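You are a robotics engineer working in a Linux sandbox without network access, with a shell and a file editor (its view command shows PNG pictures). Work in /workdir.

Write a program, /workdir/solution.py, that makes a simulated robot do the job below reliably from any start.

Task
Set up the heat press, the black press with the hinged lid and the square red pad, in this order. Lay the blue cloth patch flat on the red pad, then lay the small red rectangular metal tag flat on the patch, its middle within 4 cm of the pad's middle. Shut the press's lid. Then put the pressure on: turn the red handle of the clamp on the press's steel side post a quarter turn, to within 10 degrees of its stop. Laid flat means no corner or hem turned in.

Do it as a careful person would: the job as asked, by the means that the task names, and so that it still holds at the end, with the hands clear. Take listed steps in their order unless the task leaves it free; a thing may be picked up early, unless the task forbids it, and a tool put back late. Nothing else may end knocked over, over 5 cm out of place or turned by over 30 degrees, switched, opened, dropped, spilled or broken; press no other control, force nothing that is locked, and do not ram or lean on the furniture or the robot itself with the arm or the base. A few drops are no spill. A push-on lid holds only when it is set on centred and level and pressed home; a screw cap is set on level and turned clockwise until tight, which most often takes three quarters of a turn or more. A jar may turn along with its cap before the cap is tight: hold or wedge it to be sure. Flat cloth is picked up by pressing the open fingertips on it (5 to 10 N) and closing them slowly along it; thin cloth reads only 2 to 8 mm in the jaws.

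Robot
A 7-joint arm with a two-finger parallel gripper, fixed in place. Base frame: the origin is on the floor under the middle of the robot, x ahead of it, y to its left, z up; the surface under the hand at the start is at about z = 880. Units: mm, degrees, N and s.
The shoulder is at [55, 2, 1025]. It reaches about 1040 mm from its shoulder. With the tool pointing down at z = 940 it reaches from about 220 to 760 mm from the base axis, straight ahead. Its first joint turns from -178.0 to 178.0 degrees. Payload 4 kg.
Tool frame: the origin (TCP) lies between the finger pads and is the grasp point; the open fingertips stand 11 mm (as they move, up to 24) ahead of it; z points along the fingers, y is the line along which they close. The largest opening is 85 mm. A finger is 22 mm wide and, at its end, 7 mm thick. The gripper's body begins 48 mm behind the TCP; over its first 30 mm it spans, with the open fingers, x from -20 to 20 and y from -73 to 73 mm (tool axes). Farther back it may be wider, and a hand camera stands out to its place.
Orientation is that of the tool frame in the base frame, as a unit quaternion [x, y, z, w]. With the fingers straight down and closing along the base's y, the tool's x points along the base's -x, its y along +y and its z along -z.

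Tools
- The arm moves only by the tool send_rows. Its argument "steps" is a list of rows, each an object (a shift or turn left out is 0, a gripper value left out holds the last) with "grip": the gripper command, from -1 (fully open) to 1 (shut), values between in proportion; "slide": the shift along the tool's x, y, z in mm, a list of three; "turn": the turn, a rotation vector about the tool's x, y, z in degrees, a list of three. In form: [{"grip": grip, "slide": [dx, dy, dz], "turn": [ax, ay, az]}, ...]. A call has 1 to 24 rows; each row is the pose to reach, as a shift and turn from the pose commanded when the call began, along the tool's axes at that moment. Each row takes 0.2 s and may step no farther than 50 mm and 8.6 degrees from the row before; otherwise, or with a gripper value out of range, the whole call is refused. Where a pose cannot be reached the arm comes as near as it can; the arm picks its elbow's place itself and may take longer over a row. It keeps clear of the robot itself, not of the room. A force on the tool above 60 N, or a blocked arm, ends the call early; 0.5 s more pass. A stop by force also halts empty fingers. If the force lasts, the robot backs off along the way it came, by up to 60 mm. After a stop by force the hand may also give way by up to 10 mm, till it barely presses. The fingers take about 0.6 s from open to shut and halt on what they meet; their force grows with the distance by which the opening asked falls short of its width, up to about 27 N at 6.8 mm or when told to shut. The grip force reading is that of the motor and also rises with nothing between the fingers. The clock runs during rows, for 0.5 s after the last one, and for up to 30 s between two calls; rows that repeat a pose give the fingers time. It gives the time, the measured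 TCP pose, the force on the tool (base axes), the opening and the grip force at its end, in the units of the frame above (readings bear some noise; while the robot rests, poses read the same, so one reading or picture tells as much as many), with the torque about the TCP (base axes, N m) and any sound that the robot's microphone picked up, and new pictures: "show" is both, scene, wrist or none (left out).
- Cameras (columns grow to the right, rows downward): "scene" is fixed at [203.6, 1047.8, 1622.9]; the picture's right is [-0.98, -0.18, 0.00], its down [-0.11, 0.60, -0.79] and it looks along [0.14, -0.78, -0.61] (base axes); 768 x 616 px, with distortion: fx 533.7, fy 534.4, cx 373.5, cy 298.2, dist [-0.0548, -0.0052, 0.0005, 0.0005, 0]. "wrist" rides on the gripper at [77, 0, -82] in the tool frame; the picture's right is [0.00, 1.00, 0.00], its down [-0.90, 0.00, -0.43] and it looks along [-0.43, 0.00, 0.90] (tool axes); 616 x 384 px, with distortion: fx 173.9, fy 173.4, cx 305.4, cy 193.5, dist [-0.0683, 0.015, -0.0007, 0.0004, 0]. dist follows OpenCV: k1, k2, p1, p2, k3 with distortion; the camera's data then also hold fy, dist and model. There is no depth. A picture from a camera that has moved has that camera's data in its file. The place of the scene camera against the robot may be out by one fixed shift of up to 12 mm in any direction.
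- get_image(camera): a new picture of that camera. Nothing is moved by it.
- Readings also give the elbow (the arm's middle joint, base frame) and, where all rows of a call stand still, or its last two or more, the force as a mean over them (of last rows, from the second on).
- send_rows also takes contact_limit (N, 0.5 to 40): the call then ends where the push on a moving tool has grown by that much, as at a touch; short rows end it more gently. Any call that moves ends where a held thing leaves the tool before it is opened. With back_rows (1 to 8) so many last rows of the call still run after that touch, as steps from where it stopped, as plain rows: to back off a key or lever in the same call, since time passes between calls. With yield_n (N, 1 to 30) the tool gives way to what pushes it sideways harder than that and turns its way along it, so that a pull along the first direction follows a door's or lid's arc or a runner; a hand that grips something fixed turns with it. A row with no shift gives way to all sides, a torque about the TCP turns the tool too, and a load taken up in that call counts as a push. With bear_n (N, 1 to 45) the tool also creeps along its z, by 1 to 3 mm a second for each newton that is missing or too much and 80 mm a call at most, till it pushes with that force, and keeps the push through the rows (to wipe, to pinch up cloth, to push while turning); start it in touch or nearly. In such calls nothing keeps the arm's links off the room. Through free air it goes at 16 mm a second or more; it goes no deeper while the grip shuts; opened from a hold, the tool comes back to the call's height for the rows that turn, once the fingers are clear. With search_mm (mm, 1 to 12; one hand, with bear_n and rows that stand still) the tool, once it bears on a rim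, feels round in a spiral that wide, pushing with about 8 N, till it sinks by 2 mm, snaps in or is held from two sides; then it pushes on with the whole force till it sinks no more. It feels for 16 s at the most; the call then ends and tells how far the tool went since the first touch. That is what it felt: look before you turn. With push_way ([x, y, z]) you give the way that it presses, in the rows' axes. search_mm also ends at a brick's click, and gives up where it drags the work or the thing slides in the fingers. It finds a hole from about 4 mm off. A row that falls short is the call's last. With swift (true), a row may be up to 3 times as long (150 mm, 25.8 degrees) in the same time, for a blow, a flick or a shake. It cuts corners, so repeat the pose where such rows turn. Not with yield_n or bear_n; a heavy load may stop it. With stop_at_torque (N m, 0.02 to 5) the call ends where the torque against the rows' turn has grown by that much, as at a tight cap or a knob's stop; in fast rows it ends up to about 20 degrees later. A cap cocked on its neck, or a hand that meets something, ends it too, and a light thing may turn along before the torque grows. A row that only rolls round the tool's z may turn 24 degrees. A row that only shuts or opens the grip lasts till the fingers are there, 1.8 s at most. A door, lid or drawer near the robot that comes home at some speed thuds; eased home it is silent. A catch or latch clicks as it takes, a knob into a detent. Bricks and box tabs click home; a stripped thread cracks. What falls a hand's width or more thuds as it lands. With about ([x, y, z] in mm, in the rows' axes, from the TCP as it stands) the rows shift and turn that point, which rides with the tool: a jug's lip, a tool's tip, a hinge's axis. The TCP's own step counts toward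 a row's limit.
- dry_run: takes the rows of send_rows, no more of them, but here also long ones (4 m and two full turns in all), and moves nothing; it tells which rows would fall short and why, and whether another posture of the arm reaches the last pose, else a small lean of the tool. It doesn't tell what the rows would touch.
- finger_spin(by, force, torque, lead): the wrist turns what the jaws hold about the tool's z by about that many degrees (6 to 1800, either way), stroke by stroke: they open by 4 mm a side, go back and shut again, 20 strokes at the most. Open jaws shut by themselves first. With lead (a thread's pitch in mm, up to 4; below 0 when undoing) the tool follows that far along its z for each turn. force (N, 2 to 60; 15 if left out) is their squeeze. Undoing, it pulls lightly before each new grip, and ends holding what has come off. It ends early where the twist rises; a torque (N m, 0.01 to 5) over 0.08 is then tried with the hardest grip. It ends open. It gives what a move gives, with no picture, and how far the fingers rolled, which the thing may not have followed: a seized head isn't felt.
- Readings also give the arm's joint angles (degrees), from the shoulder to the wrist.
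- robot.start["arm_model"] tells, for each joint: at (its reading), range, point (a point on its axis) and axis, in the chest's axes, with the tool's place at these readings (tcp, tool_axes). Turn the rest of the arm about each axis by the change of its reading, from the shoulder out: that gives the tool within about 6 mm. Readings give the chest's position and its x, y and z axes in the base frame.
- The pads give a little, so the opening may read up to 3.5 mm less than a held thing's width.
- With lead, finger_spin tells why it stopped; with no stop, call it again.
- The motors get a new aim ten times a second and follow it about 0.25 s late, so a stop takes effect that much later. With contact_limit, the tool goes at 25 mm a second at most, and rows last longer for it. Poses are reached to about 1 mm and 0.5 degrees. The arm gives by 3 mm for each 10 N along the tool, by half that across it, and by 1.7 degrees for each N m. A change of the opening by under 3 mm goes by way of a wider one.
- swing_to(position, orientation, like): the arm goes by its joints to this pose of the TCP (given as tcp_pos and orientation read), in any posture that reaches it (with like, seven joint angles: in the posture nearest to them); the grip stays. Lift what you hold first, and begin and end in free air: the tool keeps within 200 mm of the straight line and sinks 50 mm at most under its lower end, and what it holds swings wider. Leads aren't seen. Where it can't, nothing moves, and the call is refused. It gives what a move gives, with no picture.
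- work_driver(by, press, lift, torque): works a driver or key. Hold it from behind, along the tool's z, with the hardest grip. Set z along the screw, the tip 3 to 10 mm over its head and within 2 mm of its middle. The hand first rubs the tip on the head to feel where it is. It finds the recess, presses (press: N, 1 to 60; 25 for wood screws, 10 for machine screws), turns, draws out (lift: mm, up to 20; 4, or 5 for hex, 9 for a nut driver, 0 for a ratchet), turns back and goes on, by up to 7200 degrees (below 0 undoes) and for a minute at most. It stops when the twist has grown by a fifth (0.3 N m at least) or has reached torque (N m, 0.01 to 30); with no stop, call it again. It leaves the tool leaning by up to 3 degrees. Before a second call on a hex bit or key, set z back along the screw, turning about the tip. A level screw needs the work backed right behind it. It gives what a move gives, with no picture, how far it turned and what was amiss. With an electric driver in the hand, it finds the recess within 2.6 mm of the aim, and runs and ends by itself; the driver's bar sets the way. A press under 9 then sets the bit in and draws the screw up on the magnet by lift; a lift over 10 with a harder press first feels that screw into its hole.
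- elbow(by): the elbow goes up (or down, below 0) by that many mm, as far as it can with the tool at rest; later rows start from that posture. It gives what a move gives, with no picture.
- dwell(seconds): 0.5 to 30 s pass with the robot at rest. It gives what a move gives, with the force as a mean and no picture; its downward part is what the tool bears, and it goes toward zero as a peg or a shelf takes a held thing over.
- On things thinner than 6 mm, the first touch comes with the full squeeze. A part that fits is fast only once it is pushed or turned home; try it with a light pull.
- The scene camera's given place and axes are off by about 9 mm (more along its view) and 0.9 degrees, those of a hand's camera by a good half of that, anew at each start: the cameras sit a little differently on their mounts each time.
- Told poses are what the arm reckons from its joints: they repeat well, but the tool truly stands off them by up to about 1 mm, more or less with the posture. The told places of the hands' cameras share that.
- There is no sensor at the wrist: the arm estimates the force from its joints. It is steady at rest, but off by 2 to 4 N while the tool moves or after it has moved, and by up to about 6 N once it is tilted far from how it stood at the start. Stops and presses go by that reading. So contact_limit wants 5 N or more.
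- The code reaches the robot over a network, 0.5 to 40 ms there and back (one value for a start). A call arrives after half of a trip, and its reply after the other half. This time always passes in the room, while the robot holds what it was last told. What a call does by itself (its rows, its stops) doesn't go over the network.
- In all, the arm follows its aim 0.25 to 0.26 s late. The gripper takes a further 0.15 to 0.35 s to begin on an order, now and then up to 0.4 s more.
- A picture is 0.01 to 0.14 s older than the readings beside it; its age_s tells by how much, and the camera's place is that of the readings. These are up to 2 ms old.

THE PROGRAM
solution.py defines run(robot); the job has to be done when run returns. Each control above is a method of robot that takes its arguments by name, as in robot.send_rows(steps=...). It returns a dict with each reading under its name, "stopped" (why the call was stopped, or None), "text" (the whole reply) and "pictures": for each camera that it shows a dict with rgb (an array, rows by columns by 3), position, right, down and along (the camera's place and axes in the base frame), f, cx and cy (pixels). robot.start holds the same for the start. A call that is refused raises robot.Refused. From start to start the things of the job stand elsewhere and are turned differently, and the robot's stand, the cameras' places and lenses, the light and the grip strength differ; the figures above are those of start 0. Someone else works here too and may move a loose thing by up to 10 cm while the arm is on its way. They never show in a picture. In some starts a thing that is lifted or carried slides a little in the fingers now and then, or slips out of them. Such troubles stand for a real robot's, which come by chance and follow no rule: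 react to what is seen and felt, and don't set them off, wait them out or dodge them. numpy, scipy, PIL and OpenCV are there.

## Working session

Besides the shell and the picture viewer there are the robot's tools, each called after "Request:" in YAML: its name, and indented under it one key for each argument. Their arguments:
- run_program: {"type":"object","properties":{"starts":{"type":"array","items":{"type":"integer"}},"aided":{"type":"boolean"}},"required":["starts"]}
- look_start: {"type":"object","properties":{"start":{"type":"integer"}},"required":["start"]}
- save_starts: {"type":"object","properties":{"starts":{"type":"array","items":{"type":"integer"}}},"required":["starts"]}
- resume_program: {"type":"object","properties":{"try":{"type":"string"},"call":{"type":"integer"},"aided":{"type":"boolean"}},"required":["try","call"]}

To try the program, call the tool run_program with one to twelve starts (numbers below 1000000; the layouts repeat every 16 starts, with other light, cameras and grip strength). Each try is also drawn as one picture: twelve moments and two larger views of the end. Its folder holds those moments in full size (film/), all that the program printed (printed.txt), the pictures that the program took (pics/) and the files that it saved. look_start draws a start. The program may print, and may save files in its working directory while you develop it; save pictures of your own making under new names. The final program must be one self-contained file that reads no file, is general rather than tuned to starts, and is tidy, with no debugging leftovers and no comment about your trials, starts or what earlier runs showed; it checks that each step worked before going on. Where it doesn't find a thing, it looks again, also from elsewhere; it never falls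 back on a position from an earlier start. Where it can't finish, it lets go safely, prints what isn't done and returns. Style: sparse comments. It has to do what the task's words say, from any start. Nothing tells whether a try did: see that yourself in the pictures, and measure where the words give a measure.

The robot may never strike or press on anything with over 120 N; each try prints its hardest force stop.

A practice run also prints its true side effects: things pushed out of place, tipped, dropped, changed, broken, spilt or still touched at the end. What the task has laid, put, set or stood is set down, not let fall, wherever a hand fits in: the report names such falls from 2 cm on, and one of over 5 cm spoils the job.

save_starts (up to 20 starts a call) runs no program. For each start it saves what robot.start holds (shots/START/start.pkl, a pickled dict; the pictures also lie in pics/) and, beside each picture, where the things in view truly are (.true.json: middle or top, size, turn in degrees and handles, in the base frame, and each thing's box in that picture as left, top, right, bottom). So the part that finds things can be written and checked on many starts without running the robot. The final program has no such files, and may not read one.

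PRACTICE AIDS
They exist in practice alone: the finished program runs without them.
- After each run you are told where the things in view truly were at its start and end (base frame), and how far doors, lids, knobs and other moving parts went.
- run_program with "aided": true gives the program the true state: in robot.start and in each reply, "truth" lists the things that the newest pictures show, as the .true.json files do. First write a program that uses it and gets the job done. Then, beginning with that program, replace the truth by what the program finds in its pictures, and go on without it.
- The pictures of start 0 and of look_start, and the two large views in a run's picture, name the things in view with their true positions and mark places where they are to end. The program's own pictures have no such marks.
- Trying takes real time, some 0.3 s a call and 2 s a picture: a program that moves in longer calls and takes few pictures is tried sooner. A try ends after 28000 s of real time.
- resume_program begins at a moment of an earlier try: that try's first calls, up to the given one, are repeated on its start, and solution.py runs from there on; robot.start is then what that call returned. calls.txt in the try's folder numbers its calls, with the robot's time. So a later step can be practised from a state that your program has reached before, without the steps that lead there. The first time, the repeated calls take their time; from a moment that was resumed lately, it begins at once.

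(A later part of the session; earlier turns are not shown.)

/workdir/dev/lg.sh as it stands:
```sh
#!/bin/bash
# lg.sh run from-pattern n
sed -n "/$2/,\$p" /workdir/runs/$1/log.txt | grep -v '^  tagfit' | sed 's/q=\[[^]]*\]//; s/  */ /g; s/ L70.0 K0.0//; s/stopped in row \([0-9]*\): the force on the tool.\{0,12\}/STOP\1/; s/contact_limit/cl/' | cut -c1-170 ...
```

Request:
run_program:
  starts: [0,2,8,13,14,15]
  aided: true

```text
start 0: the program ran to its end; ended at 195 s after 100 calls; force stops 0; side effects: none; picture: runs/013_start0/film.png
truly, at the start (base frame, mm): blue cloth patch middle [274.0, 397.0, 883.0], its own corners [[224.0, 451.0, 883.0], [224.0, 352.0, 886.0], [322.0, 344.0, 884.0], [322.0, 443.0, 885.0]], 100% lying open; heat press pad top [485.0, 230.0, 952.0], turned -90.0 degrees; red aluminium tag middle [396.0, 667.0, 881.0], turned 105.0 degrees; heat press lid middle [580.0, 230.0, 1102.0], turned to 70.0 degrees (shut 0.0, open 70.0); heat press clamp lever middle [426.0, 69.0, 1014.0], turned to 0.0 degrees (shut 0.0, open 90.0); heat press clamp sleeve middle [430.0, 114.0, 1024.0], slid to -0.0 (shut 0.0, open 10.0); scrap granulator lid middle [524.0, -160.0, 1106.0], turned to -0.0 degrees (shut 0.0, open 100.0); swarf brush middle [400.0, 30.0, 897.0], turned -90.0 degrees; heat press power switch middle [367.0, 145.0, 915.0], turned to -0.0 degrees (shut 0.0, open 24.0); red failed print middle [290.0, -125.0, 893.0], turned -88.0 degrees; heat press heat dial middle [362.0, 210.0, 917.0], turned to 0.0 degrees (shut 0.0, open 240.0); scrap granulator flake box middle [521.0, -160.0, 915.0], slid to 0.0 (shut 0.0, open 100.0); yellow failed print middle [290.0, -175.0, 893.0], turned -87.0 degrees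; failed prints tray middle [290.0, -200.0, 889.0], turned -90.0 degrees; heat press middle [510.0, 227.0, 967.0], turned -90.0 degrees; green failed print middle [290.0, -225.0, 893.0], turned -91.0 degrees
truly, at the end (base frame, mm): heat press pad top [485.0, 230.0, 952.0], turned -90.0 degrees; heat press lid middle [492.0, 230.0, 976.0], turned to 0.8 degrees (shut 0.0, open 70.0); heat press clamp lever middle [385.0, 118.0, 1020.0], turned to 90.0 degrees (shut 0.0, open 90.0); heat press power switch middle [367.0, 145.0, 915.0], turned to -0.0 degrees (shut 0.0, open 24.0); heat press heat dial middle [362.0, 210.0, 917.0], turned to 0.0 degrees (shut 0.0, open 240.0); swarf brush middle [400.0, 30.0, 897.0], turned -90.0 degrees; heat press middle [510.0, 227.0, 967.0], turned -90.0 degrees; white cloth patch middle [274.0, 267.0, 883.0], its own corners [[224.0, 321.0, 884.0], [224.0, 222.0, 883.0], [322.0, 214.0, 883.0], [323.0, 313.0, 883.0]], 100% lying open; scrap granulator lid middle [524.0, -160.0, 1106.0], turned to -0.0 degrees (shut 0.0, open 100.0); red failed print middle [290.0, -125.0, 893.0], turned -88.0 degrees; yellow failed print middle [290.0, -175.0, 893.0], turned -87.0 degrees; scrap granulator flake box middle [521.0, -160.0, 915.0], slid to 0.0 (shut 0.0, open 100.0); failed prints tray middle [290.0, -200.0, 889.0], turned -90.0 degrees; green failed print middle [290.0, -225.0, 893.0], turned -91.0 degrees; heat press plug middle [758.0, 180.0, 980.0], turned -90.0 degrees; heat press cord middle [712.0, 199.0, 900.0]
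truly, parts that move: heat press lid turns from 0 (shut) to 70 (open) degrees: 70 at the start, 0.8 to 70 on the way, 0.8 at the end; heat press clamp lever turns from 0 (shut) to 90 (open) degrees: 0 at the start, 0 to 90 on the way, 90 at the end; heat press clamp sleeve slides from 0 (shut) to 10 (open) mm: -0 at the start, -0 to -0 on the way, -0 at the end; scrap granulator lid turns from 0 (shut) to 100 (open) degrees: -0 at the start, -0 to -0 on the way, -0 at the end; heat press power switch turns from 0 (shut) to 24 (open) degrees: -0 at the start, -0 to -0 on the way, -0 at the end; heat press heat dial turns from 0 (shut) to 240 (open) degrees: 0 at the start, 0 to 0 on the way, 0 at the end; scrap granulator flake box slides from 0 (shut) to 100 (open) mm: 0 at the start, 0 to 0 on the way, 0 at the end; badge press lever turns from 0 (shut) to 80 (open) degrees: -0 at the start, -0 to -0 on the way, -0 at the end
SUM frame err [-0.8  0.7 -1.6] 0.04 mount [-0.5  1.5 -7.6  0.   0.2 -0.1]
SUM tag err [-0.9  0.2 -1.6] 0.0
SUM tag err [ 1.7 -2.7 -4.6] 0.0
SUM tag err [-1.6  1.6 -1.6] 0.0
The press is set up.
SUM end C[-7,4,1]1.0 T[0,2,2]y178t1 L0.8 K90.0 cpu 7

start 2: the program ran to its end; ended at 262 s after 155 calls; force stops 0; side effects: none; picture: runs/013_start2/film.png
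truly, at the start (base frame, mm): blue cloth patch middle [274.0, 397.0, 883.0], its own corners [[224.0, 451.0, 883.0], [224.0, 352.0, 886.0], [322.0, 344.0, 884.0], [322.0, 443.0, 885.0]], 100% lying open; heat press pad top [485.0, 230.0, 952.0], turned -90.0 degrees; red aluminium tag middle [391.0, 508.0, 881.0], turned 129.0 degrees; heat press lid middle [580.0, 230.0, 1102.0], turned to 70.0 degrees (shut 0.0, open 70.0); heat press clamp lever middle [426.0, 69.0, 1014.0], turned to 0.0 degrees (shut 0.0, open 90.0); heat press clamp sleeve middle [430.0, 114.0, 1024.0], slid to -0.0 (shut 0.0, open 10.0); scrap granulator lid middle [524.0, -160.0, 1106.0], turned to -0.0 degrees (shut 0.0, open 100.0); swarf brush middle [400.0, 30.0, 897.0], turned -90.0 degrees; scrap granulator front roller middle [517.0, -160.0, 1033.0], turned to -0.0 degrees (shut 0.0, open 360.0); scrap granulator rear roller middle [542.0, -160.0, 1033.0], turned to -0.0 degrees (shut 0.0, open 360.0); heat press power switch middle [367.0, 145.0, 915.0], turned to -0.0 degrees (shut 0.0, open 24.0); red failed print middle [290.0, -125.0, 893.0], turned -88.0 degrees; heat press heat dial middle [362.0, 210.0, 917.0], turned to 0.0 degrees (shut 0.0, open 240.0); scrap granulator flake box middle [521.0, -160.0, 915.0], slid to 0.0 (shut 0.0, open 100.0); yellow failed print middle [290.0, -175.0, 893.0], turned -87.0 degrees; failed prints tray middle [290.0, -200.0, 889.0], turned -90.0 degrees
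truly, at the end (base frame, mm): heat press pad top [485.0, 230.0, 952.0], turned -90.0 degrees; heat press lid middle [492.0, 230.0, 976.0], turned to 0.8 degrees (shut 0.0, open 70.0); heat press clamp lever middle [385.0, 118.0, 1020.0], turned to 90.0 degrees (shut 0.0, open 90.0); heat press power switch middle [367.0, 145.0, 915.0], turned to -0.0 degrees (shut 0.0, open 24.0); heat press heat dial middle [362.0, 210.0, 917.0], turned to 0.0 degrees (shut 0.0, open 240.0); swarf brush middle [400.0, 30.0, 897.0], turned -90.0 degrees; heat press middle [510.0, 227.0, 967.0], turned -90.0 degrees; white cloth patch middle [274.0, 267.0, 883.0], its own corners [[224.0, 321.0, 884.0], [224.0, 222.0, 883.0], [322.0, 214.0, 883.0], [323.0, 313.0, 883.0]], 100% lying open; scrap granulator lid middle [524.0, -160.0, 1106.0], turned to -0.0 degrees (shut 0.0, open 100.0); scrap granulator front roller middle [517.0, -160.0, 1033.0], turned to -0.0 degrees (shut 0.0, open 360.0); red failed print middle [290.0, -125.0, 893.0], turned -88.0 degrees; scrap granulator rear roller middle [542.0, -160.0, 1033.0], turned to -0.0 degrees (shut 0.0, open 360.0); yellow failed print middle [290.0, -175.0, 893.0], turned -87.0 degrees; scrap granulator flake box middle [521.0, -160.0, 915.0], slid to 0.0 (shut 0.0, open 100.0); failed prints tray middle [290.0, -200.0, 889.0], turned -90.0 degrees; green failed print middle [290.0, -225.0, 893.0], turned -91.0 degrees
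truly, parts that move: heat press lid turns from 0 (shut) to 70 (open) degrees: 70 at the start, 0.8 to 70 on the way, 0.8 at the end; heat press clamp lever turns from 0 (shut) to 90 (open) degrees: 0 at the start, 0 to 90 on the way, 90 at the end; heat press clamp sleeve slides from 0 (shut) to 10 (open) mm: -0 at the start, -0 to -0 on the way, -0 at the end; scrap granulator lid turns from 0 (shut) to 100 (open) degrees: -0 at the start, -0 to -0 on the way, -0 at the end; scrap granulator front roller turns from 0 (shut) to 360 (open) degrees: -0 at the start, -0 to -0 on the way, -0 at the end; scrap granulator rear roller turns from 0 (shut) to 360 (open) degrees: -0 at the start, -0 to -0 on the way, -0 at the end; heat press power switch turns from 0 (shut) to 24 (open) degrees: -0 at the start, -0 to -0 on the way, -0 at the end; heat press heat dial turns from 0 (shut) to 240 (open) degrees: 0 at the start, 0 to 0 on the way, 0 at the end
SUM frame err [-2.2 -0.1 -2.6] -0.25 mount [ 3.4  0.5 -5.6  0.1 -0.1 -0.3]
SUM tag err [-2.6 -0.7 -2.6] -0.2
SUM tag err [-2.8 -0.6 -2.6] -0.2
SUM tag err [-1.4 -1.6 -4.6] 0.8
SUM tag err [-0.5 -2.3 -5.6] -0.2
SUM tag err [-2.9 -1.4 -2.6] -0.2
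SUM tag err [-2.6 -1.5 -2.6] -1.2
The press is set up.
SUM end C[-5,-9,1]1.0 T[1,-4,2]y-179t1 L0.8 K90.0 cpu 13

start 8: the program ran to its end; ended at 123 s after 65 calls; force stops 0; side effects: none; picture: runs/013_start8/film.png
truly, at the start (base frame, mm): blue cloth patch middle [324.0, 397.0, 883.0], its own corners [[274.0, 451.0, 883.0], [274.0, 352.0, 886.0], [372.0, 344.0, 884.0], [372.0, 443.0, 885.0]], 100% lying open; heat press pad top [535.0, 230.0, 952.0], turned -90.0 degrees; red aluminium tag middle [275.0, 671.0, 881.0], turned -123.0 degrees; heat press lid middle [630.0, 230.0, 1102.0], turned to 70.0 degrees (shut 0.0, open 70.0); heat press clamp lever middle [476.0, 69.0, 1014.0], turned to 0.0 degrees (shut 0.0, open 90.0); swarf brush middle [450.0, 30.0, 897.0], turned -90.0 degrees; scrap granulator lid middle [574.0, -160.0, 1106.0], turned to -0.0 degrees (shut 0.0, open 100.0); heat press power switch middle [417.0, 145.0, 915.0], turned to -0.0 degrees (shut 0.0, open 24.0); scrap granulator front roller middle [567.0, -160.0, 1033.0], turned to -0.0 degrees (shut 0.0, open 360.0); red failed print middle [340.0, -125.0, 893.0], turned -88.0 degrees; scrap granulator rear roller middle [592.0, -160.0, 1033.0], turned to -0.0 degrees (shut 0.0, open 360.0); yellow failed print middle [340.0, -175.0, 893.0], turned -87.0 degrees; heat press heat dial middle [412.0, 210.0, 917.0], turned to 0.0 degrees (shut 0.0, open 240.0); failed prints tray middle [340.0, -200.0, 889.0], turned -90.0 degrees; green failed print middle [340.0, -225.0, 893.0], turned -91.0 degrees; scrap granulator flake box middle [571.0, -160.0, 915.0], slid to 0.0 (shut 0.0, open 100.0)
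truly, at the end (base frame, mm): heat press pad top [535.0, 230.0, 952.0], turned -90.0 degrees; heat press lid middle [542.0, 230.0, 976.0], turned to 0.9 degrees (shut 0.0, open 70.0); heat press clamp lever middle [435.0, 118.0, 1020.0], turned to 90.0 degrees (shut 0.0, open 90.0); heat press power switch middle [417.0, 145.0, 915.0], turned to -0.0 degrees (shut 0.0, open 24.0); heat press heat dial middle [412.0, 210.0, 917.0], turned to 0.0 degrees (shut 0.0, open 240.0); swarf brush middle [450.0, 30.0, 897.0], turned -90.0 degrees; heat press middle [560.0, 227.0, 967.0], turned -90.0 degrees; white cloth patch middle [324.0, 267.0, 883.0], its own corners [[274.0, 321.0, 884.0], [274.0, 222.0, 883.0], [372.0, 214.0, 883.0], [373.0, 313.0, 883.0]], 100% lying open; scrap granulator lid middle [574.0, -160.0, 1106.0], turned to -0.0 degrees (shut 0.0, open 100.0); scrap granulator front roller middle [567.0, -160.0, 1033.0], turned to -0.0 degrees (shut 0.0, open 360.0); red failed print middle [340.0, -125.0, 893.0], turned -88.0 degrees; scrap granulator rear roller middle [592.0, -160.0, 1033.0], turned to -0.0 degrees (shut 0.0, open 360.0); yellow failed print middle [340.0, -175.0, 893.0], turned -87.0 degrees; scrap granulator flake box middle [571.0, -160.0, 915.0], slid to 0.0 (shut 0.0, open 100.0); failed prints tray middle [340.0, -200.0, 889.0], turned -90.0 degrees; green failed print middle [340.0, -225.0, 893.0], turned -91.0 degrees
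truly, parts that move: heat press lid turns from 0 (shut) to 70 (open) degrees: 70 at the start, 0.9 to 70 on the way, 0.9 at the end; heat press clamp lever turns from 0 (shut) to 90 (open) degrees: 0 at the start, 0 to 90 on the way, 90 at the end; scrap granulator lid turns from 0 (shut) to 100 (open) degrees: -0 at the start, -0 to -0 on the way, -0 at the end; heat press power switch turns from 0 (shut) to 24 (open) degrees: -0 at the start, -0 to -0 on the way, -0 at the end; scrap granulator front roller turns from 0 (shut) to 360 (open) degrees: -0 at the start, -0 to -0 on the way, -0 at the end; scrap granulator rear roller turns from 0 (shut) to 360 (open) degrees: -0 at the start, -0 to -0 on the way, -0 at the end; heat press heat dial turns from 0 (shut) to 240 (open) degrees: 0 at the start, 0 to 0 on the way, 0 at the end; scrap granulator flake box slides from 0 (shut) to 100 (open) mm: 0 at the start, 0 to 0 on the way, 0 at the end
SUM frame err [-1.1  0.2 -0.5] -0.14 mount [ 1.7  1.1 -4.3 -0.2 -0.3 -0.1]
SUM tag err [-1.7 -1.  -0.5] -1.1
The press is set up.
SUM end C[-8,-2,1]1.0 T[1,-1,2]y-178t1 L0.9 K90.0 cpu 4

start 13: the program ran to its end; ended at 120 s after 65 calls; force stops 0; side effects: none; picture: runs/013_start13/film.png
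truly, at the start (base frame, mm): blue cloth patch middle [510.0, -19.0, 883.0], its own corners [[513.0, 55.0, 883.0], [443.0, -15.0, 886.0], [506.0, -91.0, 884.0], [577.0, -21.0, 885.0]], 100% lying open; heat press pad top [541.0, -286.0, 952.0], turned -135.0 degrees; red aluminium tag middle [751.0, 72.0, 881.0], turned -37.0 degrees; heat press lid middle [608.0, -354.0, 1102.0], turned to 70.0 degrees (shut 0.0, open 70.0); heat press clamp lever middle [386.0, -358.0, 1014.0], turned to 0.0 degrees (shut 0.0, open 90.0); white cloth patch middle [418.0, -111.0, 883.0], its own corners [[421.0, -37.0, 884.0], [350.0, -107.0, 883.0], [414.0, -183.0, 883.0], [485.0, -113.0, 883.0]], 100% lying open; heat press heat dial middle [440.0, -214.0, 917.0], turned to 0.0 degrees (shut 0.0, open 240.0); heat press power switch middle [397.0, -263.0, 915.0], turned to -0.0 degrees (shut 0.0, open 24.0); heat press clamp sleeve middle [420.0, -330.0, 1024.0], slid to -0.0 (shut 0.0, open 10.0); teal button badge middle [658.0, 92.0, 883.0], turned -135.0 degrees; badge press lever middle [775.0, -54.0, 1146.0], turned to -0.0 degrees (shut 0.0, open 80.0); yellow button badge middle [700.0, 134.0, 883.0], turned -135.0 degrees; heat press middle [557.0, -306.0, 967.0], turned -135.0 degrees; badge press ram middle [806.0, -28.0, 1036.0], slid to -0.0 (shut 0.0, open 43.0)
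truly, at the end (base frame, mm): heat press pad top [541.0, -286.0, 952.0], turned -135.0 degrees; heat press lid middle [545.0, -292.0, 975.0], turned to 0.6 degrees (shut 0.0, open 70.0); heat press clamp lever middle [391.0, -295.0, 1019.0], turned to 89.9 degrees (shut 0.0, open 90.0); heat press power switch middle [397.0, -263.0, 915.0], turned to 0.0 degrees (shut 0.0, open 24.0); heat press heat dial middle [440.0, -214.0, 917.0], turned to 0.0 degrees (shut 0.0, open 240.0); swarf brush middle [339.0, -368.0, 897.0], turned -135.0 degrees; heat press middle [557.0, -306.0, 967.0], turned -135.0 degrees; white cloth patch middle [418.0, -111.0, 883.0], its own corners [[421.0, -37.0, 884.0], [350.0, -107.0, 883.0], [414.0, -183.0, 883.0], [485.0, -113.0, 883.0]], 100% lying open; scrap granulator lid middle [293.0, -590.0, 1106.0], turned to -0.0 degrees (shut 0.0, open 100.0); red failed print middle [152.0, -400.0, 893.0], turned -133.0 degrees; yellow failed print middle [117.0, -435.0, 893.0], turned -132.0 degrees; scrap granulator flake box middle [291.0, -588.0, 915.0], slid to 0.0 (shut 0.0, open 100.0); failed prints tray middle [99.0, -453.0, 889.0], turned -135.0 degrees; green failed print middle [81.0, -470.0, 893.0], turned -136.0 degrees; heat press plug middle [698.0, -514.0, 980.0], turned -135.0 degrees; heat press cord middle [680.0, -468.0, 900.0]
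truly, parts that move: heat press lid turns from 0 (shut) to 70 (open) degrees: 70 at the start, 0.6 to 70 on the way, 0.6 at the end; heat press clamp lever turns from 0 (shut) to 90 (open) degrees: 0 at the start, 0 to 90 on the way, 89.9 at the end; heat press heat dial turns from 0 (shut) to 240 (open) degrees: 0 at the start, 0 to 0 on the way, 0 at the end; heat press power switch turns from 0 (shut) to 24 (open) degrees: -0 at the start, -0 to -0 on the way, 0 at the end; heat press clamp sleeve slides from 0 (shut) to 10 (open) mm: -0 at the start, -0 to -0 on the way, -0 at the end; badge press lever turns from 0 (shut) to 80 (open) degrees: -0 at the start, -0 to -0 on the way, -0 at the end; badge press ram slides from 0 (shut) to 43 (open) mm: -0 at the start, -0 to -0 on the way, -0 at the end; scrap granulator lid turns from 0 (shut) to 100 (open) degrees: -0 at the start, -0 to -0 on the way, -0 at the end
SUM frame err [ 0.1 -0.2 -1.3] -0.16 mount [ 0.9 -1.7  5.3 -0.  -0.5  0.3]
SUM tag err [-0.9  0.8 -1.3] -0.2
The press is set up.
SUM end C[-7,-3,1]1.0 T[0,0,2]y0t1 L0.6 K89.9 cpu 4

start 14: the program ran to its end; ended at 117 s after 64 calls; force stops 0; side effects: none; picture: runs/013_start14/film.png
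truly, at the start (base frame, mm): blue cloth patch middle [324.0, 447.0, 883.0], its own corners [[274.0, 501.0, 883.0], [274.0, 402.0, 886.0], [372.0, 394.0, 884.0], [372.0, 493.0, 885.0]], 100% lying open; heat press pad top [535.0, 280.0, 952.0], turned -90.0 degrees; red aluminium tag middle [522.0, 470.0, 881.0], turned -106.0 degrees; heat press lid middle [630.0, 280.0, 1102.0], turned to 70.0 degrees (shut 0.0, open 70.0); heat press clamp lever middle [476.0, 119.0, 1014.0], turned to 0.0 degrees (shut 0.0, open 90.0); heat press clamp sleeve middle [480.0, 164.0, 1024.0], slid to -0.0 (shut 0.0, open 10.0); scrap granulator lid middle [574.0, -110.0, 1106.0], turned to -0.0 degrees (shut 0.0, open 100.0); red failed print middle [340.0, -75.0, 893.0], turned -88.0 degrees; swarf brush middle [450.0, 80.0, 897.0], turned -90.0 degrees; yellow failed print middle [340.0, -125.0, 893.0], turned -87.0 degrees; failed prints tray middle [340.0, -150.0, 889.0], turned -90.0 degrees; heat press power switch middle [417.0, 195.0, 915.0], turned to -0.0 degrees (shut 0.0, open 24.0); green failed print middle [340.0, -175.0, 893.0], turned -91.0 degrees; scrap granulator flake box middle [571.0, -110.0, 915.0], slid to 0.0 (shut 0.0, open 100.0); white failed print middle [340.0, -225.0, 893.0], turned -96.0 degrees; heat press heat dial middle [412.0, 260.0, 917.0], turned to 0.0 degrees (shut 0.0, open 240.0)
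truly, at the end (base frame, mm): heat press pad top [535.0, 280.0, 952.0], turned -90.0 degrees; heat press lid middle [542.0, 280.0, 976.0], turned to 0.8 degrees (shut 0.0, open 70.0); heat press clamp lever middle [435.0, 168.0, 1020.0], turned to 90.0 degrees (shut 0.0, open 90.0); heat press clamp sleeve middle [480.0, 164.0, 1029.0], slid to 5.6 (shut 0.0, open 10.0); heat press power switch middle [417.0, 195.0, 915.0], turned to -0.0 degrees (shut 0.0, open 24.0); heat press heat dial middle [412.0, 260.0, 917.0], turned to 0.0 degrees (shut 0.0, open 240.0); swarf brush middle [450.0, 80.0, 897.0], turned -90.0 degrees; heat press middle [560.0, 277.0, 967.0], turned -90.0 degrees; white cloth patch middle [324.0, 317.0, 883.0], its own corners [[274.0, 371.0, 884.0], [274.0, 272.0, 883.0], [372.0, 264.0, 883.0], [373.0, 363.0, 883.0]], 100% lying open; scrap granulator lid middle [574.0, -110.0, 1106.0], turned to -0.0 degrees (shut 0.0, open 100.0); red failed print middle [340.0, -75.0, 893.0], turned -88.0 degrees; yellow failed print middle [340.0, -125.0, 893.0], turned -87.0 degrees; scrap granulator flake box middle [571.0, -110.0, 915.0], slid to 0.0 (shut 0.0, open 100.0); failed prints tray middle [340.0, -150.0, 889.0], turned -90.0 degrees; green failed print middle [340.0, -175.0, 893.0], turned -91.0 degrees; heat press plug middle [808.0, 230.0, 980.0], turned -90.0 degrees
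truly, parts that move: heat press lid turns from 0 (shut) to 70 (open) degrees: 70 at the start, 0.8 to 70 on the way, 0.8 at the end; heat press clamp lever turns from 0 (shut) to 90 (open) degrees: 0 at the start, 0 to 90 on the way, 90 at the end; heat press clamp sleeve slides from 0 (shut) to 10 (open) mm: -0 at the start, -0 to 5.6 on the way, 5.6 at the end; scrap granulator lid turns from 0 (shut) to 100 (open) degrees: -0 at the start, -0 to -0 on the way, -0 at the end; heat press power switch turns from 0 (shut) to 24 (open) degrees: -0 at the start, -0 to -0 on the way, -0 at the end; scrap granulator flake box slides from 0 (shut) to 100 (open) mm: 0 at the start, 0 to 0 on the way, 0 at the end; heat press heat dial turns from 0 (shut) to 240 (open) degrees: 0 at the start, 0 to 0 on the way, 0 at the end; badge press lever turns from 0 (shut) to 80 (open) degrees: -0 at the start, -0 to -0 on the way, -0 at the end
SUM frame err [-0.9  0.2 -2.2] -0.21 mount [ 2.3  1.  -3.4 -0.2 -0.4 -0.1]
SUM tag err [-0.3  0.5 -2.2] -0.2
The press is set up.
SUM end C[-8,-2,1]1.0 T[2,0,2]y-135t1 L0.8 K90.0 cpu 4

start 15: the program ran to its end; ended at 121 s after 65 calls; force stops 0; side effects: none; picture: runs/013_start15/film.png
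truly, at the start (base frame, mm): blue cloth patch middle [374.0, 397.0, 883.0], its own corners [[324.0, 451.0, 883.0], [324.0, 352.0, 886.0], [422.0, 344.0, 884.0], [422.0, 443.0, 885.0]], 100% lying open; heat press pad top [585.0, 230.0, 952.0], turned -90.0 degrees; red aluminium tag middle [458.0, 669.0, 881.0], turned -129.0 degrees; heat press lid middle [680.0, 230.0, 1102.0], turned to 70.0 degrees (shut 0.0, open 70.0); heat press clamp lever middle [526.0, 69.0, 1014.0], turned to 0.0 degrees (shut 0.0, open 90.0); heat press clamp sleeve middle [530.0, 114.0, 1024.0], slid to -0.0 (shut 0.0, open 10.0); red failed print middle [390.0, -125.0, 893.0], turned -88.0 degrees; swarf brush middle [500.0, 30.0, 897.0], turned -90.0 degrees; yellow failed print middle [390.0, -175.0, 893.0], turned -87.0 degrees; heat press power switch middle [467.0, 145.0, 915.0], turned to -0.0 degrees (shut 0.0, open 24.0); scrap granulator lid middle [624.0, -160.0, 1106.0], turned to -0.0 degrees (shut 0.0, open 100.0); failed prints tray middle [390.0, -200.0, 889.0], turned -90.0 degrees; green failed print middle [390.0, -225.0, 893.0], turned -91.0 degrees; heat press heat dial middle [462.0, 210.0, 917.0], turned to 0.0 degrees (shut 0.0, open 240.0); white failed print middle [390.0, -275.0, 893.0], turned -96.0 degrees; scrap granulator flake box middle [621.0, -160.0, 915.0], slid to 0.0 (shut 0.0, open 100.0)
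truly, at the end (base frame, mm): heat press pad top [585.0, 230.0, 952.0], turned -90.0 degrees; heat press lid middle [592.0, 229.0, 975.0], turned to 0.6 degrees (shut 0.0, open 70.0); heat press clamp lever middle [485.0, 118.0, 1019.0], turned to 89.9 degrees (shut 0.0, open 90.0); heat press clamp sleeve middle [530.0, 114.0, 1029.0], slid to 5.0 (shut 0.0, open 10.0); heat press power switch middle [467.0, 145.0, 915.0], turned to 0.0 degrees (shut 0.0, open 24.0); heat press heat dial middle [462.0, 210.0, 917.0], turned to 0.0 degrees (shut 0.0, open 240.0); swarf brush middle [500.0, 30.0, 897.0], turned -90.0 degrees; heat press middle [610.0, 227.0, 967.0], turned -90.0 degrees; white cloth patch middle [374.0, 267.0, 883.0], its own corners [[324.0, 321.0, 884.0], [324.0, 222.0, 883.0], [422.0, 214.0, 883.0], [423.0, 313.0, 883.0]], 100% lying open; scrap granulator lid middle [624.0, -160.0, 1106.0], turned to -0.0 degrees (shut 0.0, open 100.0); red failed print middle [390.0, -125.0, 893.0], turned -88.0 degrees; yellow failed print middle [390.0, -175.0, 893.0], turned -87.0 degrees; scrap granulator flake box middle [621.0, -160.0, 915.0], slid to 0.0 (shut 0.0, open 100.0); failed prints tray middle [390.0, -200.0, 889.0], turned -90.0 degrees; green failed print middle [390.0, -225.0, 893.0], turned -91.0 degrees; heat press plug middle [858.0, 180.0, 980.0], turned -90.0 degrees
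truly, parts that move: heat press lid turns from 0 (shut) to 70 (open) degrees: 70 at the start, 0.6 to 70 on the way, 0.6 at the end; heat press clamp lever turns from 0 (shut) to 90 (open) degrees: 0 at the start, 0 to 90 on the way, 89.9 at the end; heat press clamp sleeve slides from 0 (shut) to 10 (open) mm: -0 at the start, -0 to 5.1 on the way, 5 at the end; heat press power switch turns from 0 (shut) to 24 (open) degrees: -0 at the start, -0 to -0 on the way, 0 at the end; scrap granulator lid turns from 0 (shut) to 100 (open) degrees: -0 at the start, -0 to -0 on the way, -0 at the end; heat press heat dial turns from 0 (shut) to 240 (open) degrees: 0 at the start, 0 to 0 on the way, 0 at the end; scrap granulator flake box slides from 0 (shut) to 100 (open) mm: 0 at the start, 0 to 0 on the way, 0 at the end; badge press lever turns from 0 (shut) to 80 (open) degrees: -0 at the start, -0 to -0 on the way, -0 at the end
SUM frame err [ 1.2 -0.2 -3.1] 0.08 mount [-0.2 -1.8  0.5  0.1 -0.1  0.2]
SUM tag err [ 2.   1.  -3.1] 0.1
The press is set up.
SUM end C[-7,-3,1]1.0 T[-1,-1,2]y-149t1 L0.6 K89.9 cpu 3
```

```bash
cd /workdir
dev/lg.sh 013_start0 'grasp' 200 | grep -E 'T\[|grasp|touch|patch|left the|STOP' | cut -c1-150 | head -40
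```

```text
 grasp 19.9 0.0 [-89. 438. -50. 195. 23. 6.] -24 68.0 (array([1.4]), array([35.5]))
[35] send_11 {'cl': 5.0} t=66 p=[393 668 900] F=[-2 0 0] o=68.4 STOP8
 touch [-1.4 0.6 -0. -0.1 -0. 0.1]
[37] send_2 t=69 p=[395 667 922] F=[-1 1 -4] o=59.5 C[-8,-4,3]1.0 T[-87,438,-51]y105t1
[38] send_24 t=75 p=[ 294 253 1001] F=[-2 1 -2] o=59.5 C[-8,-4,3]1.0 T[-189,24,27]y106t0
[39] send_9 t=77 p=[ 484 229 1001] F=[-1 1 -2] o=59.5 C[-8,-4,3]1.0 T[1,0,27]y105t0
[40] send_2 t=78 p=[483 230 984] F=[-1 -1 -1] o=59.5 C[-8,-4,3]1.0 T[0,1,10]y105t0
[41] send_10 {'cl': 5.0} t=80 p=[484 231 978] F=[-1 -1 2] o=59.5 STOP8C[-7,-4,4]1.0 T[1,1,4]y105t1
 touch [ 0.6 0.6 2.8 -0. -0.2 -0.2]
[42] send_3 t=82 p=[483 230 977] F=[ 0 0 -2] o=72.0 C[-8,-1,4]1.0 T[13,4,6]y130t3
[43] send_3 t=83 p=[ 465 226 1018] F=[ 1 0 -4] o=72.0 C[-8,-1,4]1.0 T[13,4,6]y131t1
 patch [-10.3 -3.1] 8460.375 [137.9 147.2] ref 10424.375 [135.5 145.8]
 grasp 6.1 2.5 [ 6. 14. 27. 131. 19. -22.] -29 44.0 (array([22.4]), array([169.9]))
[50] send_11 {'cl': 5.0} t=94 p=[491 242 980] F=[-1 0 -1] o=44.4 STOP8C[-7,-1,4]1.0 T[13,3,6]y130t1
 touch [ 1.1 0. 1.8 0. 0. -0. ]
[51] send_3 t=96 p=[491 243 981] F=[ 0 -2 2] o=30.4 C[-4,1,4]0.93 T[14,4,6]y135t1
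[52] send_2 t=97 p=[ 491 242 1001] F=[ 0 -1 -1] o=30.4 C[-7,5,3]1.0 T[13,4,27]y135t1
[53] send_24 t=103 p=[ 294 598 1001] F=[ 0 1 -3] o=30.4 C[-7,5,3]1.0 T[-180,366,26]y176t2
[54] send_8 t=105 p=[381 669 930] F=[-2 0 -3] o=30.4 C[-7,5,3]1.0 T[-92,439,-45]y-176t0
[55] send_2 t=106 p=[381 668 912] F=[-1 1 -1] o=30.4 C[-7,5,3]1.0 T[-93,438,-58]y-178t23
[56] send_10 {'cl': 5.0} t=107 p=[381 668 912] F=[-3 0 -2] o=30.4 STOP4C[-7,5,3]1.0 T[-93,438,-59]y-178t23
 touch [-0.3 -0.3 8.2 -0.2 0.1 0.1]
[57] send_3 t=108 p=[381 668 912] F=[-2 1 -3] o=42.0 C[-7,5,3]1.0 T[-95,437,-71]y179t0
 patch [-4.5 4.8] 10602.375 [135.8 148.2] ref 10424.375 [135.5 145.8]
 grasp 5.9 0.0 [-99. 438. -47. 179. 29. -1.] -29 44.0 (array([20.4]), array([15.3]))
[69] send_11 {'cl': 5.0} t=131 p=[385 668 905] F=[-3 1 1] o=43.9 STOP8
 touch [ 0.6 -0.4 0.9 0.1 0.2 -0.1]
[71] send_3 t=134 p=[384 670 906] F=[-1 2 4] o=29.5 C[-7,5,3]1.0 T[-95,440,-71]y178t0
[72] send_2 t=134 p=[384 668 924] F=[ 0 3 -4] o=29.5 C[-7,5,3]1.0 T[-95,438,-53]y178t0
[73] send_24 t=140 p=[ 294 254 1004] F=[ 0 2 -2] o=29.5 C[-7,5,3]1.0 T[-186,24,27]y179t0
[74] send_9 t=143 p=[ 479 232 1005] F=[ 0 0 -4] o=29.5 C[-7,5,3]1.0 T[-1,1,28]y179t0
[75] send_2 t=144 p=[479 231 988] F=[ 1 1 -1] o=29.5 C[-7,5,3]1.0 T[-1,1,10]y179t0
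[76] send_10 {'cl': 5.0} t=146 p=[480 232 982] F=[-1 1 0] o=29.5 STOP8C[-7,5,3]1.0 T[0,1,4]y179t0
 touch [0.7 0.4 3. 0.1 0.1 0.1]
[77] send_3 t=148 p=[480 231 981] F=[-1 0 -2] o=42.4 C[-7,5,3]1.0 T[0,2,6]y178t0
[78] send_3 t=150 p=[ 459 231 1020] F=[ 0 0 -2] o=42.4 C[-7,4,3]1.0 T[-1,2,6]y178t0
 patch [-5.3 3.9] 10631.875 [136.7 147.6] ref 10424.375 [135.5 145.8]
[83] send_2 t=162 p=[ 532 231 1248] F=[ 2 -1 0] o=15.6 C[-7,4,3]1.0 T[-1,2,6]y178t0 L69.8 K0.0
[84] send_24 t=167 p=[ 360 231 1088] F=[ 4 2 -1] o=15.6 C[-7,4,3]1.0 T[-1,2,6]y178t0 L21.5 K0.0
[85] send_7 t=169 p=[ 342 230 1022] F=[3 5 0] o=15.6 C[-7,4,3]1.0 T[-1,2,6]y178t0 L7.4 K0.0
```

```bash
cd /workdir; dev/lg.sh 013_start2 'grasp' 300 | grep -E 'T\[|grasp|touch|patch|left the|STOP' | sed 's/p=\[[^]]*\] //' | cut -c1-140 | head -64
```

```text
 grasp 3.9 0.6 [-94. 279. -50. 219. 15. 12.] -19 74.0 (array([16.]), array([33.8]))
[35] send_11 {'cl': 5.0} t=64 F=[-1 0 0] o=74.9 STOP10
 touch [-0. -0.1 -2.1 0.1 0.2 0.2]
[36] send_3 t=66 F=[ 0 -1 4] o=59.8 C[-6,-3,3]1.0 T[-95,279,-71]y129t0
[37] send_2 t=67 F=[ 0 0 -2] o=59.8 C[-6,-3,3]1.0 T[-95,278,-54]y129t0
[38] send_17 t=69 F=[ 1 0 -1] o=49.0 stopped in row 7: the held thing left the tool; th C[-6,-3,3]1.0 T[-94,279,-71]y128t0
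 patch [-4.6 -3.2] 10404.875 [135.4 145.7] ref 10282.1265335083 [133.8 144.8]
 grasp 3.9 0.6 [-94. 280. -50. 218. 15. 12.] -19 74.0 (array([16.]), array([40.1]))
[50] send_11 {'cl': 5.0} t=88 F=[0 0 0] o=74.2 STOP10
 touch [-0.2 0. -1.8 -0.1 0.1 0.1]
[51] send_3 t=90 F=[ 0 -3 4] o=59.8 C[-6,-3,3]1.0 T[-94,280,-71]y128t0
[52] send_2 t=91 F=[ 0 0 -2] o=59.8 C[-6,-3,3]1.0 T[-94,280,-54]y128t0
[53] send_17 t=95 F=[ 0 -2 -2] o=47.9 stopped in row 17: the held thing left the tool; t C[-6,-3,3]1.0 T[-16,55,5]y110t7
 patch [-4.2 -6.5] 9603.0 [135.4 145.8] ref 10282.1265335083 [133.8 144.8]
 grasp 2.4 0.6 [-14. 55. 28. 112. 7. -18.] -19 44.0 (array([22.3]), array([131.6]))
[62] send_11 {'cl': 5.0} t=108 F=[ 0 -2 1] o=44.3 STOP8C[-6,-3,3]1.0 T[-16,55,5]y110t7 L69.9 K0.0
 touch [-0.1 -0.2 1.4 -0.1 -0.1 0. ]
[63] send_3 t=110 F=[ 0 -2 3] o=29.9 C[-5,-2,3]1.0 T[-17,55,6]y110t8 L69.9 K0.0
[64] send_2 t=111 F=[ 0 -1 -2] o=29.9 C[-4,-2,3]1.0 T[-17,54,26]y110t8 L69.9 K0.0
[65] send_6 t=113 F=[ 1 0 -1] o=29.9 C[-4,-2,3]1.0 T[-2,1,30]y134t8 L69.9 K0.0
[66] send_2 t=114 F=[ 0 0 -1] o=29.9 C[-4,-2,3]1.0 T[-1,2,13]y134t8 L69.9 K0.0
[67] send_10 {'cl': 5.0} t=116 F=[ 1 -2 1] o=29.9 STOP8C[-4,-2,4]1.0 T[-2,1,6]y134t8 L69.9 K0.0
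 touch [ 0.1 0.4 2.2 0.1 -0.1 0.2]
[68] send_3 t=117 F=[ 0 -1 1] o=42.1 C[-5,-2,5]0.99 T[0,-2,6]y135t0 L69.9 K0.0
[69] send_3 t=118 F=[ 0 -1 -1] o=42.1 C[-5,-2,5]1.0 T[-1,-1,6]y135t0 L69.9 K0.0
 patch [-2.3 -3.2] 9903.625 [135.6 136.3] ref 10282.1265335083 [133.8 144.8]
 grasp 2.4 0.8 [ 1. -1. 28. 135. 13. -13.] -19 44.0 (array([22.3]), array([189.6]))
[76] send_11 {'cl': 5.0} t=127 F=[ 0 -1 2] o=43.9 STOP7
 touch [0.5 0.6 1.4 0.1 0. 0.2]
[77] send_3 t=129 F=[ 1 -1 3] o=29.9 C[-4,-3,5]0.94 T[-2,-2,6]y134t0 L69.9 K0.0
[78] send_2 t=130 F=[ 2 -1 -2] o=29.9 C[-6,0,11]0.96 T[-3,-1,27]y134t0 L69.9 K0.0
[79] send_24 t=136 F=[-1 0 -2] o=29.9 C[-143,294,-68]1.0 T[-98,279,-47]y-166t3 L69.9 K0.0
[80] send_2 t=136 F=[ 0 1 -2] o=29.9 C[-143,294,-68]1.0 T[-98,279,-61]y-165t3 L69.9 K0.0
[81] send_10 {'cl': 5.0} t=138 F=[1 0 0] o=29.9 STOP7C[-143,294,-68]1.0 T[-98,280,-66]y-165t3 L69.9 K0.0
 touch [ 0.3 0.9 4.9 0.3 -0.1 0. ]
[82] send_3 t=140 F=[ 0 0 -2] o=42.1 C[-144,297,-68]1.0 T[-100,285,-66]y-163t1 L69.9 K0.0
[83] send_3 t=141 F=[ 1 -1 -2] o=42.1 C[-145,296,-68]1.0 T[-100,285,-66]y-163t1 L69.9 K0.0
[92] send_10 {'cl': 6} t=152 F=[ 0 -2 0] o=29.9 STOP6C[-145,297,-68]1.0 T[-100,285,-66]y-163t1 L69.9 K0.0
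 touch [-0.4 -0.3 2.9 0.1 0. 0. ]
[93] send_14 {'bear_n': 7} t=156 F=[ 0 -1 8] o=4.7 C[-151,294,-67]0.87 T[-107,283,-66]y-161t1 L69.9 K0.0
[94] send_7 t=158 F=[ 1 -1 -2] o=4.0 C[-151,293,-9]0.25 T[-99,284,-71]y-157t0 L69.9 K0.0
[95] send_17 t=162 F=[ 1 0 -2] o=4.0 C[-18,-6,75]0.3 T[-99,284,-71]y-157t0 L69.9 K0.0
[96] send_3 t=164 F=[ 0 0 -2] o=4.0 C[28,-6,39]0.37 T[-99,284,-71]y-157t0 L69.9 K0.0
[97] send_12 t=166 F=[ 1 -1 -1] o=4.0 C[0,-9,8]0.84 T[-99,284,-71]y-157t0 L69.9 K0.0
[98] send_3 t=168 F=[ 1 -1 -2] o=69.8 C[-5,-9,4]1.0 T[-99,284,-71]y-157t0 L69.9 K0.0
 patch [-3.1 -9.5] 10470.0 [135.7 145.6] ref 10282.1265335083 [133.8 144.8]
 grasp 2.5 0.5 [-100. 283. -46. 203. 17. 7.] -19 44.0 (array([20.3]), array([125.]))
[109] send_11 {'cl': 5.0} t=183 F=[ 0 0 -1] o=43.9 STOP8
 touch [ 0.5 -0. 0.8 0. -0.1 -0.2]
[111] send_3 t=185 F=[2 0 3] o=29.5 C[-5,-9,4]1.0 T[-98,283,-71]y-157t0 L69.9 K0.0
[112] send_2 t=186 F=[ 0 -2 -4] o=28.4 C[-5,-9,4]1.0 T[-99,283,-71]y-158t0 L69.9 K0.0
[113] send_17 t=187 F=[ 1 1 -1] o=22.0 stopped in row 4: the held thing left the tool; th 
 patch [-3. -9.6] 10427.875 [135.3 145.6] ref 10282.1265335083 [133.8 144.8]
 grasp 2.5 0.5 [-100. 283. -46. 202. 18. 7.] -19 44.0 (array([20.3]), array([129.9]))
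[125] send_11 {'cl': 5.0} t=206 F=[0 0 0] o=43.9 STOP9
 touch [-1. 0.2 0.5 -0.2 -0. -0. ]
[127] send_3 t=208 F=[ 0 -1 3] o=29.5 C[-5,-9,4]1.0 T[-98,283,-71]y-158t0 L69.9 K0.0
[128] send_2 t=209 F=[ 0 0 -2] o=29.5 C[-5,-9,4]1.0 T[-98,283,-53]y-158t0 L69.9 K0.0
[129] send_17 t=213 F=[ 1 0 -2] o=29.5 C[-5,-9,4]1.0 T[0,-4,28]y-179t0 L69.9 K0.0
[130] send_2 t=214 F=[ 0 0 -2] o=29.5 C[-5,-9,4]1.0 T[1,-4,10]y-179t0 L69.9 K0.0
[131] send_10 {'cl': 5.0} t=216 F=[0 0 0] o=29.5 STOP7C[-5,-9,3]1.0 T[1,-3,5]y-179t1 L69.9 K0.0
 touch [0.4 0.3 2.6 0. 0.5 0.3]
[132] send_3 t=218 F=[ 1 -1 -2] o=42.5 C[-5,-9,3]1.0 T[1,-4,6]y-179t0 L69.9 K0.0
 patch [-3.5 -9.7] 10450.0 [135.7 145.6] ref 10282.1265335083 [133.8 144.8]
```

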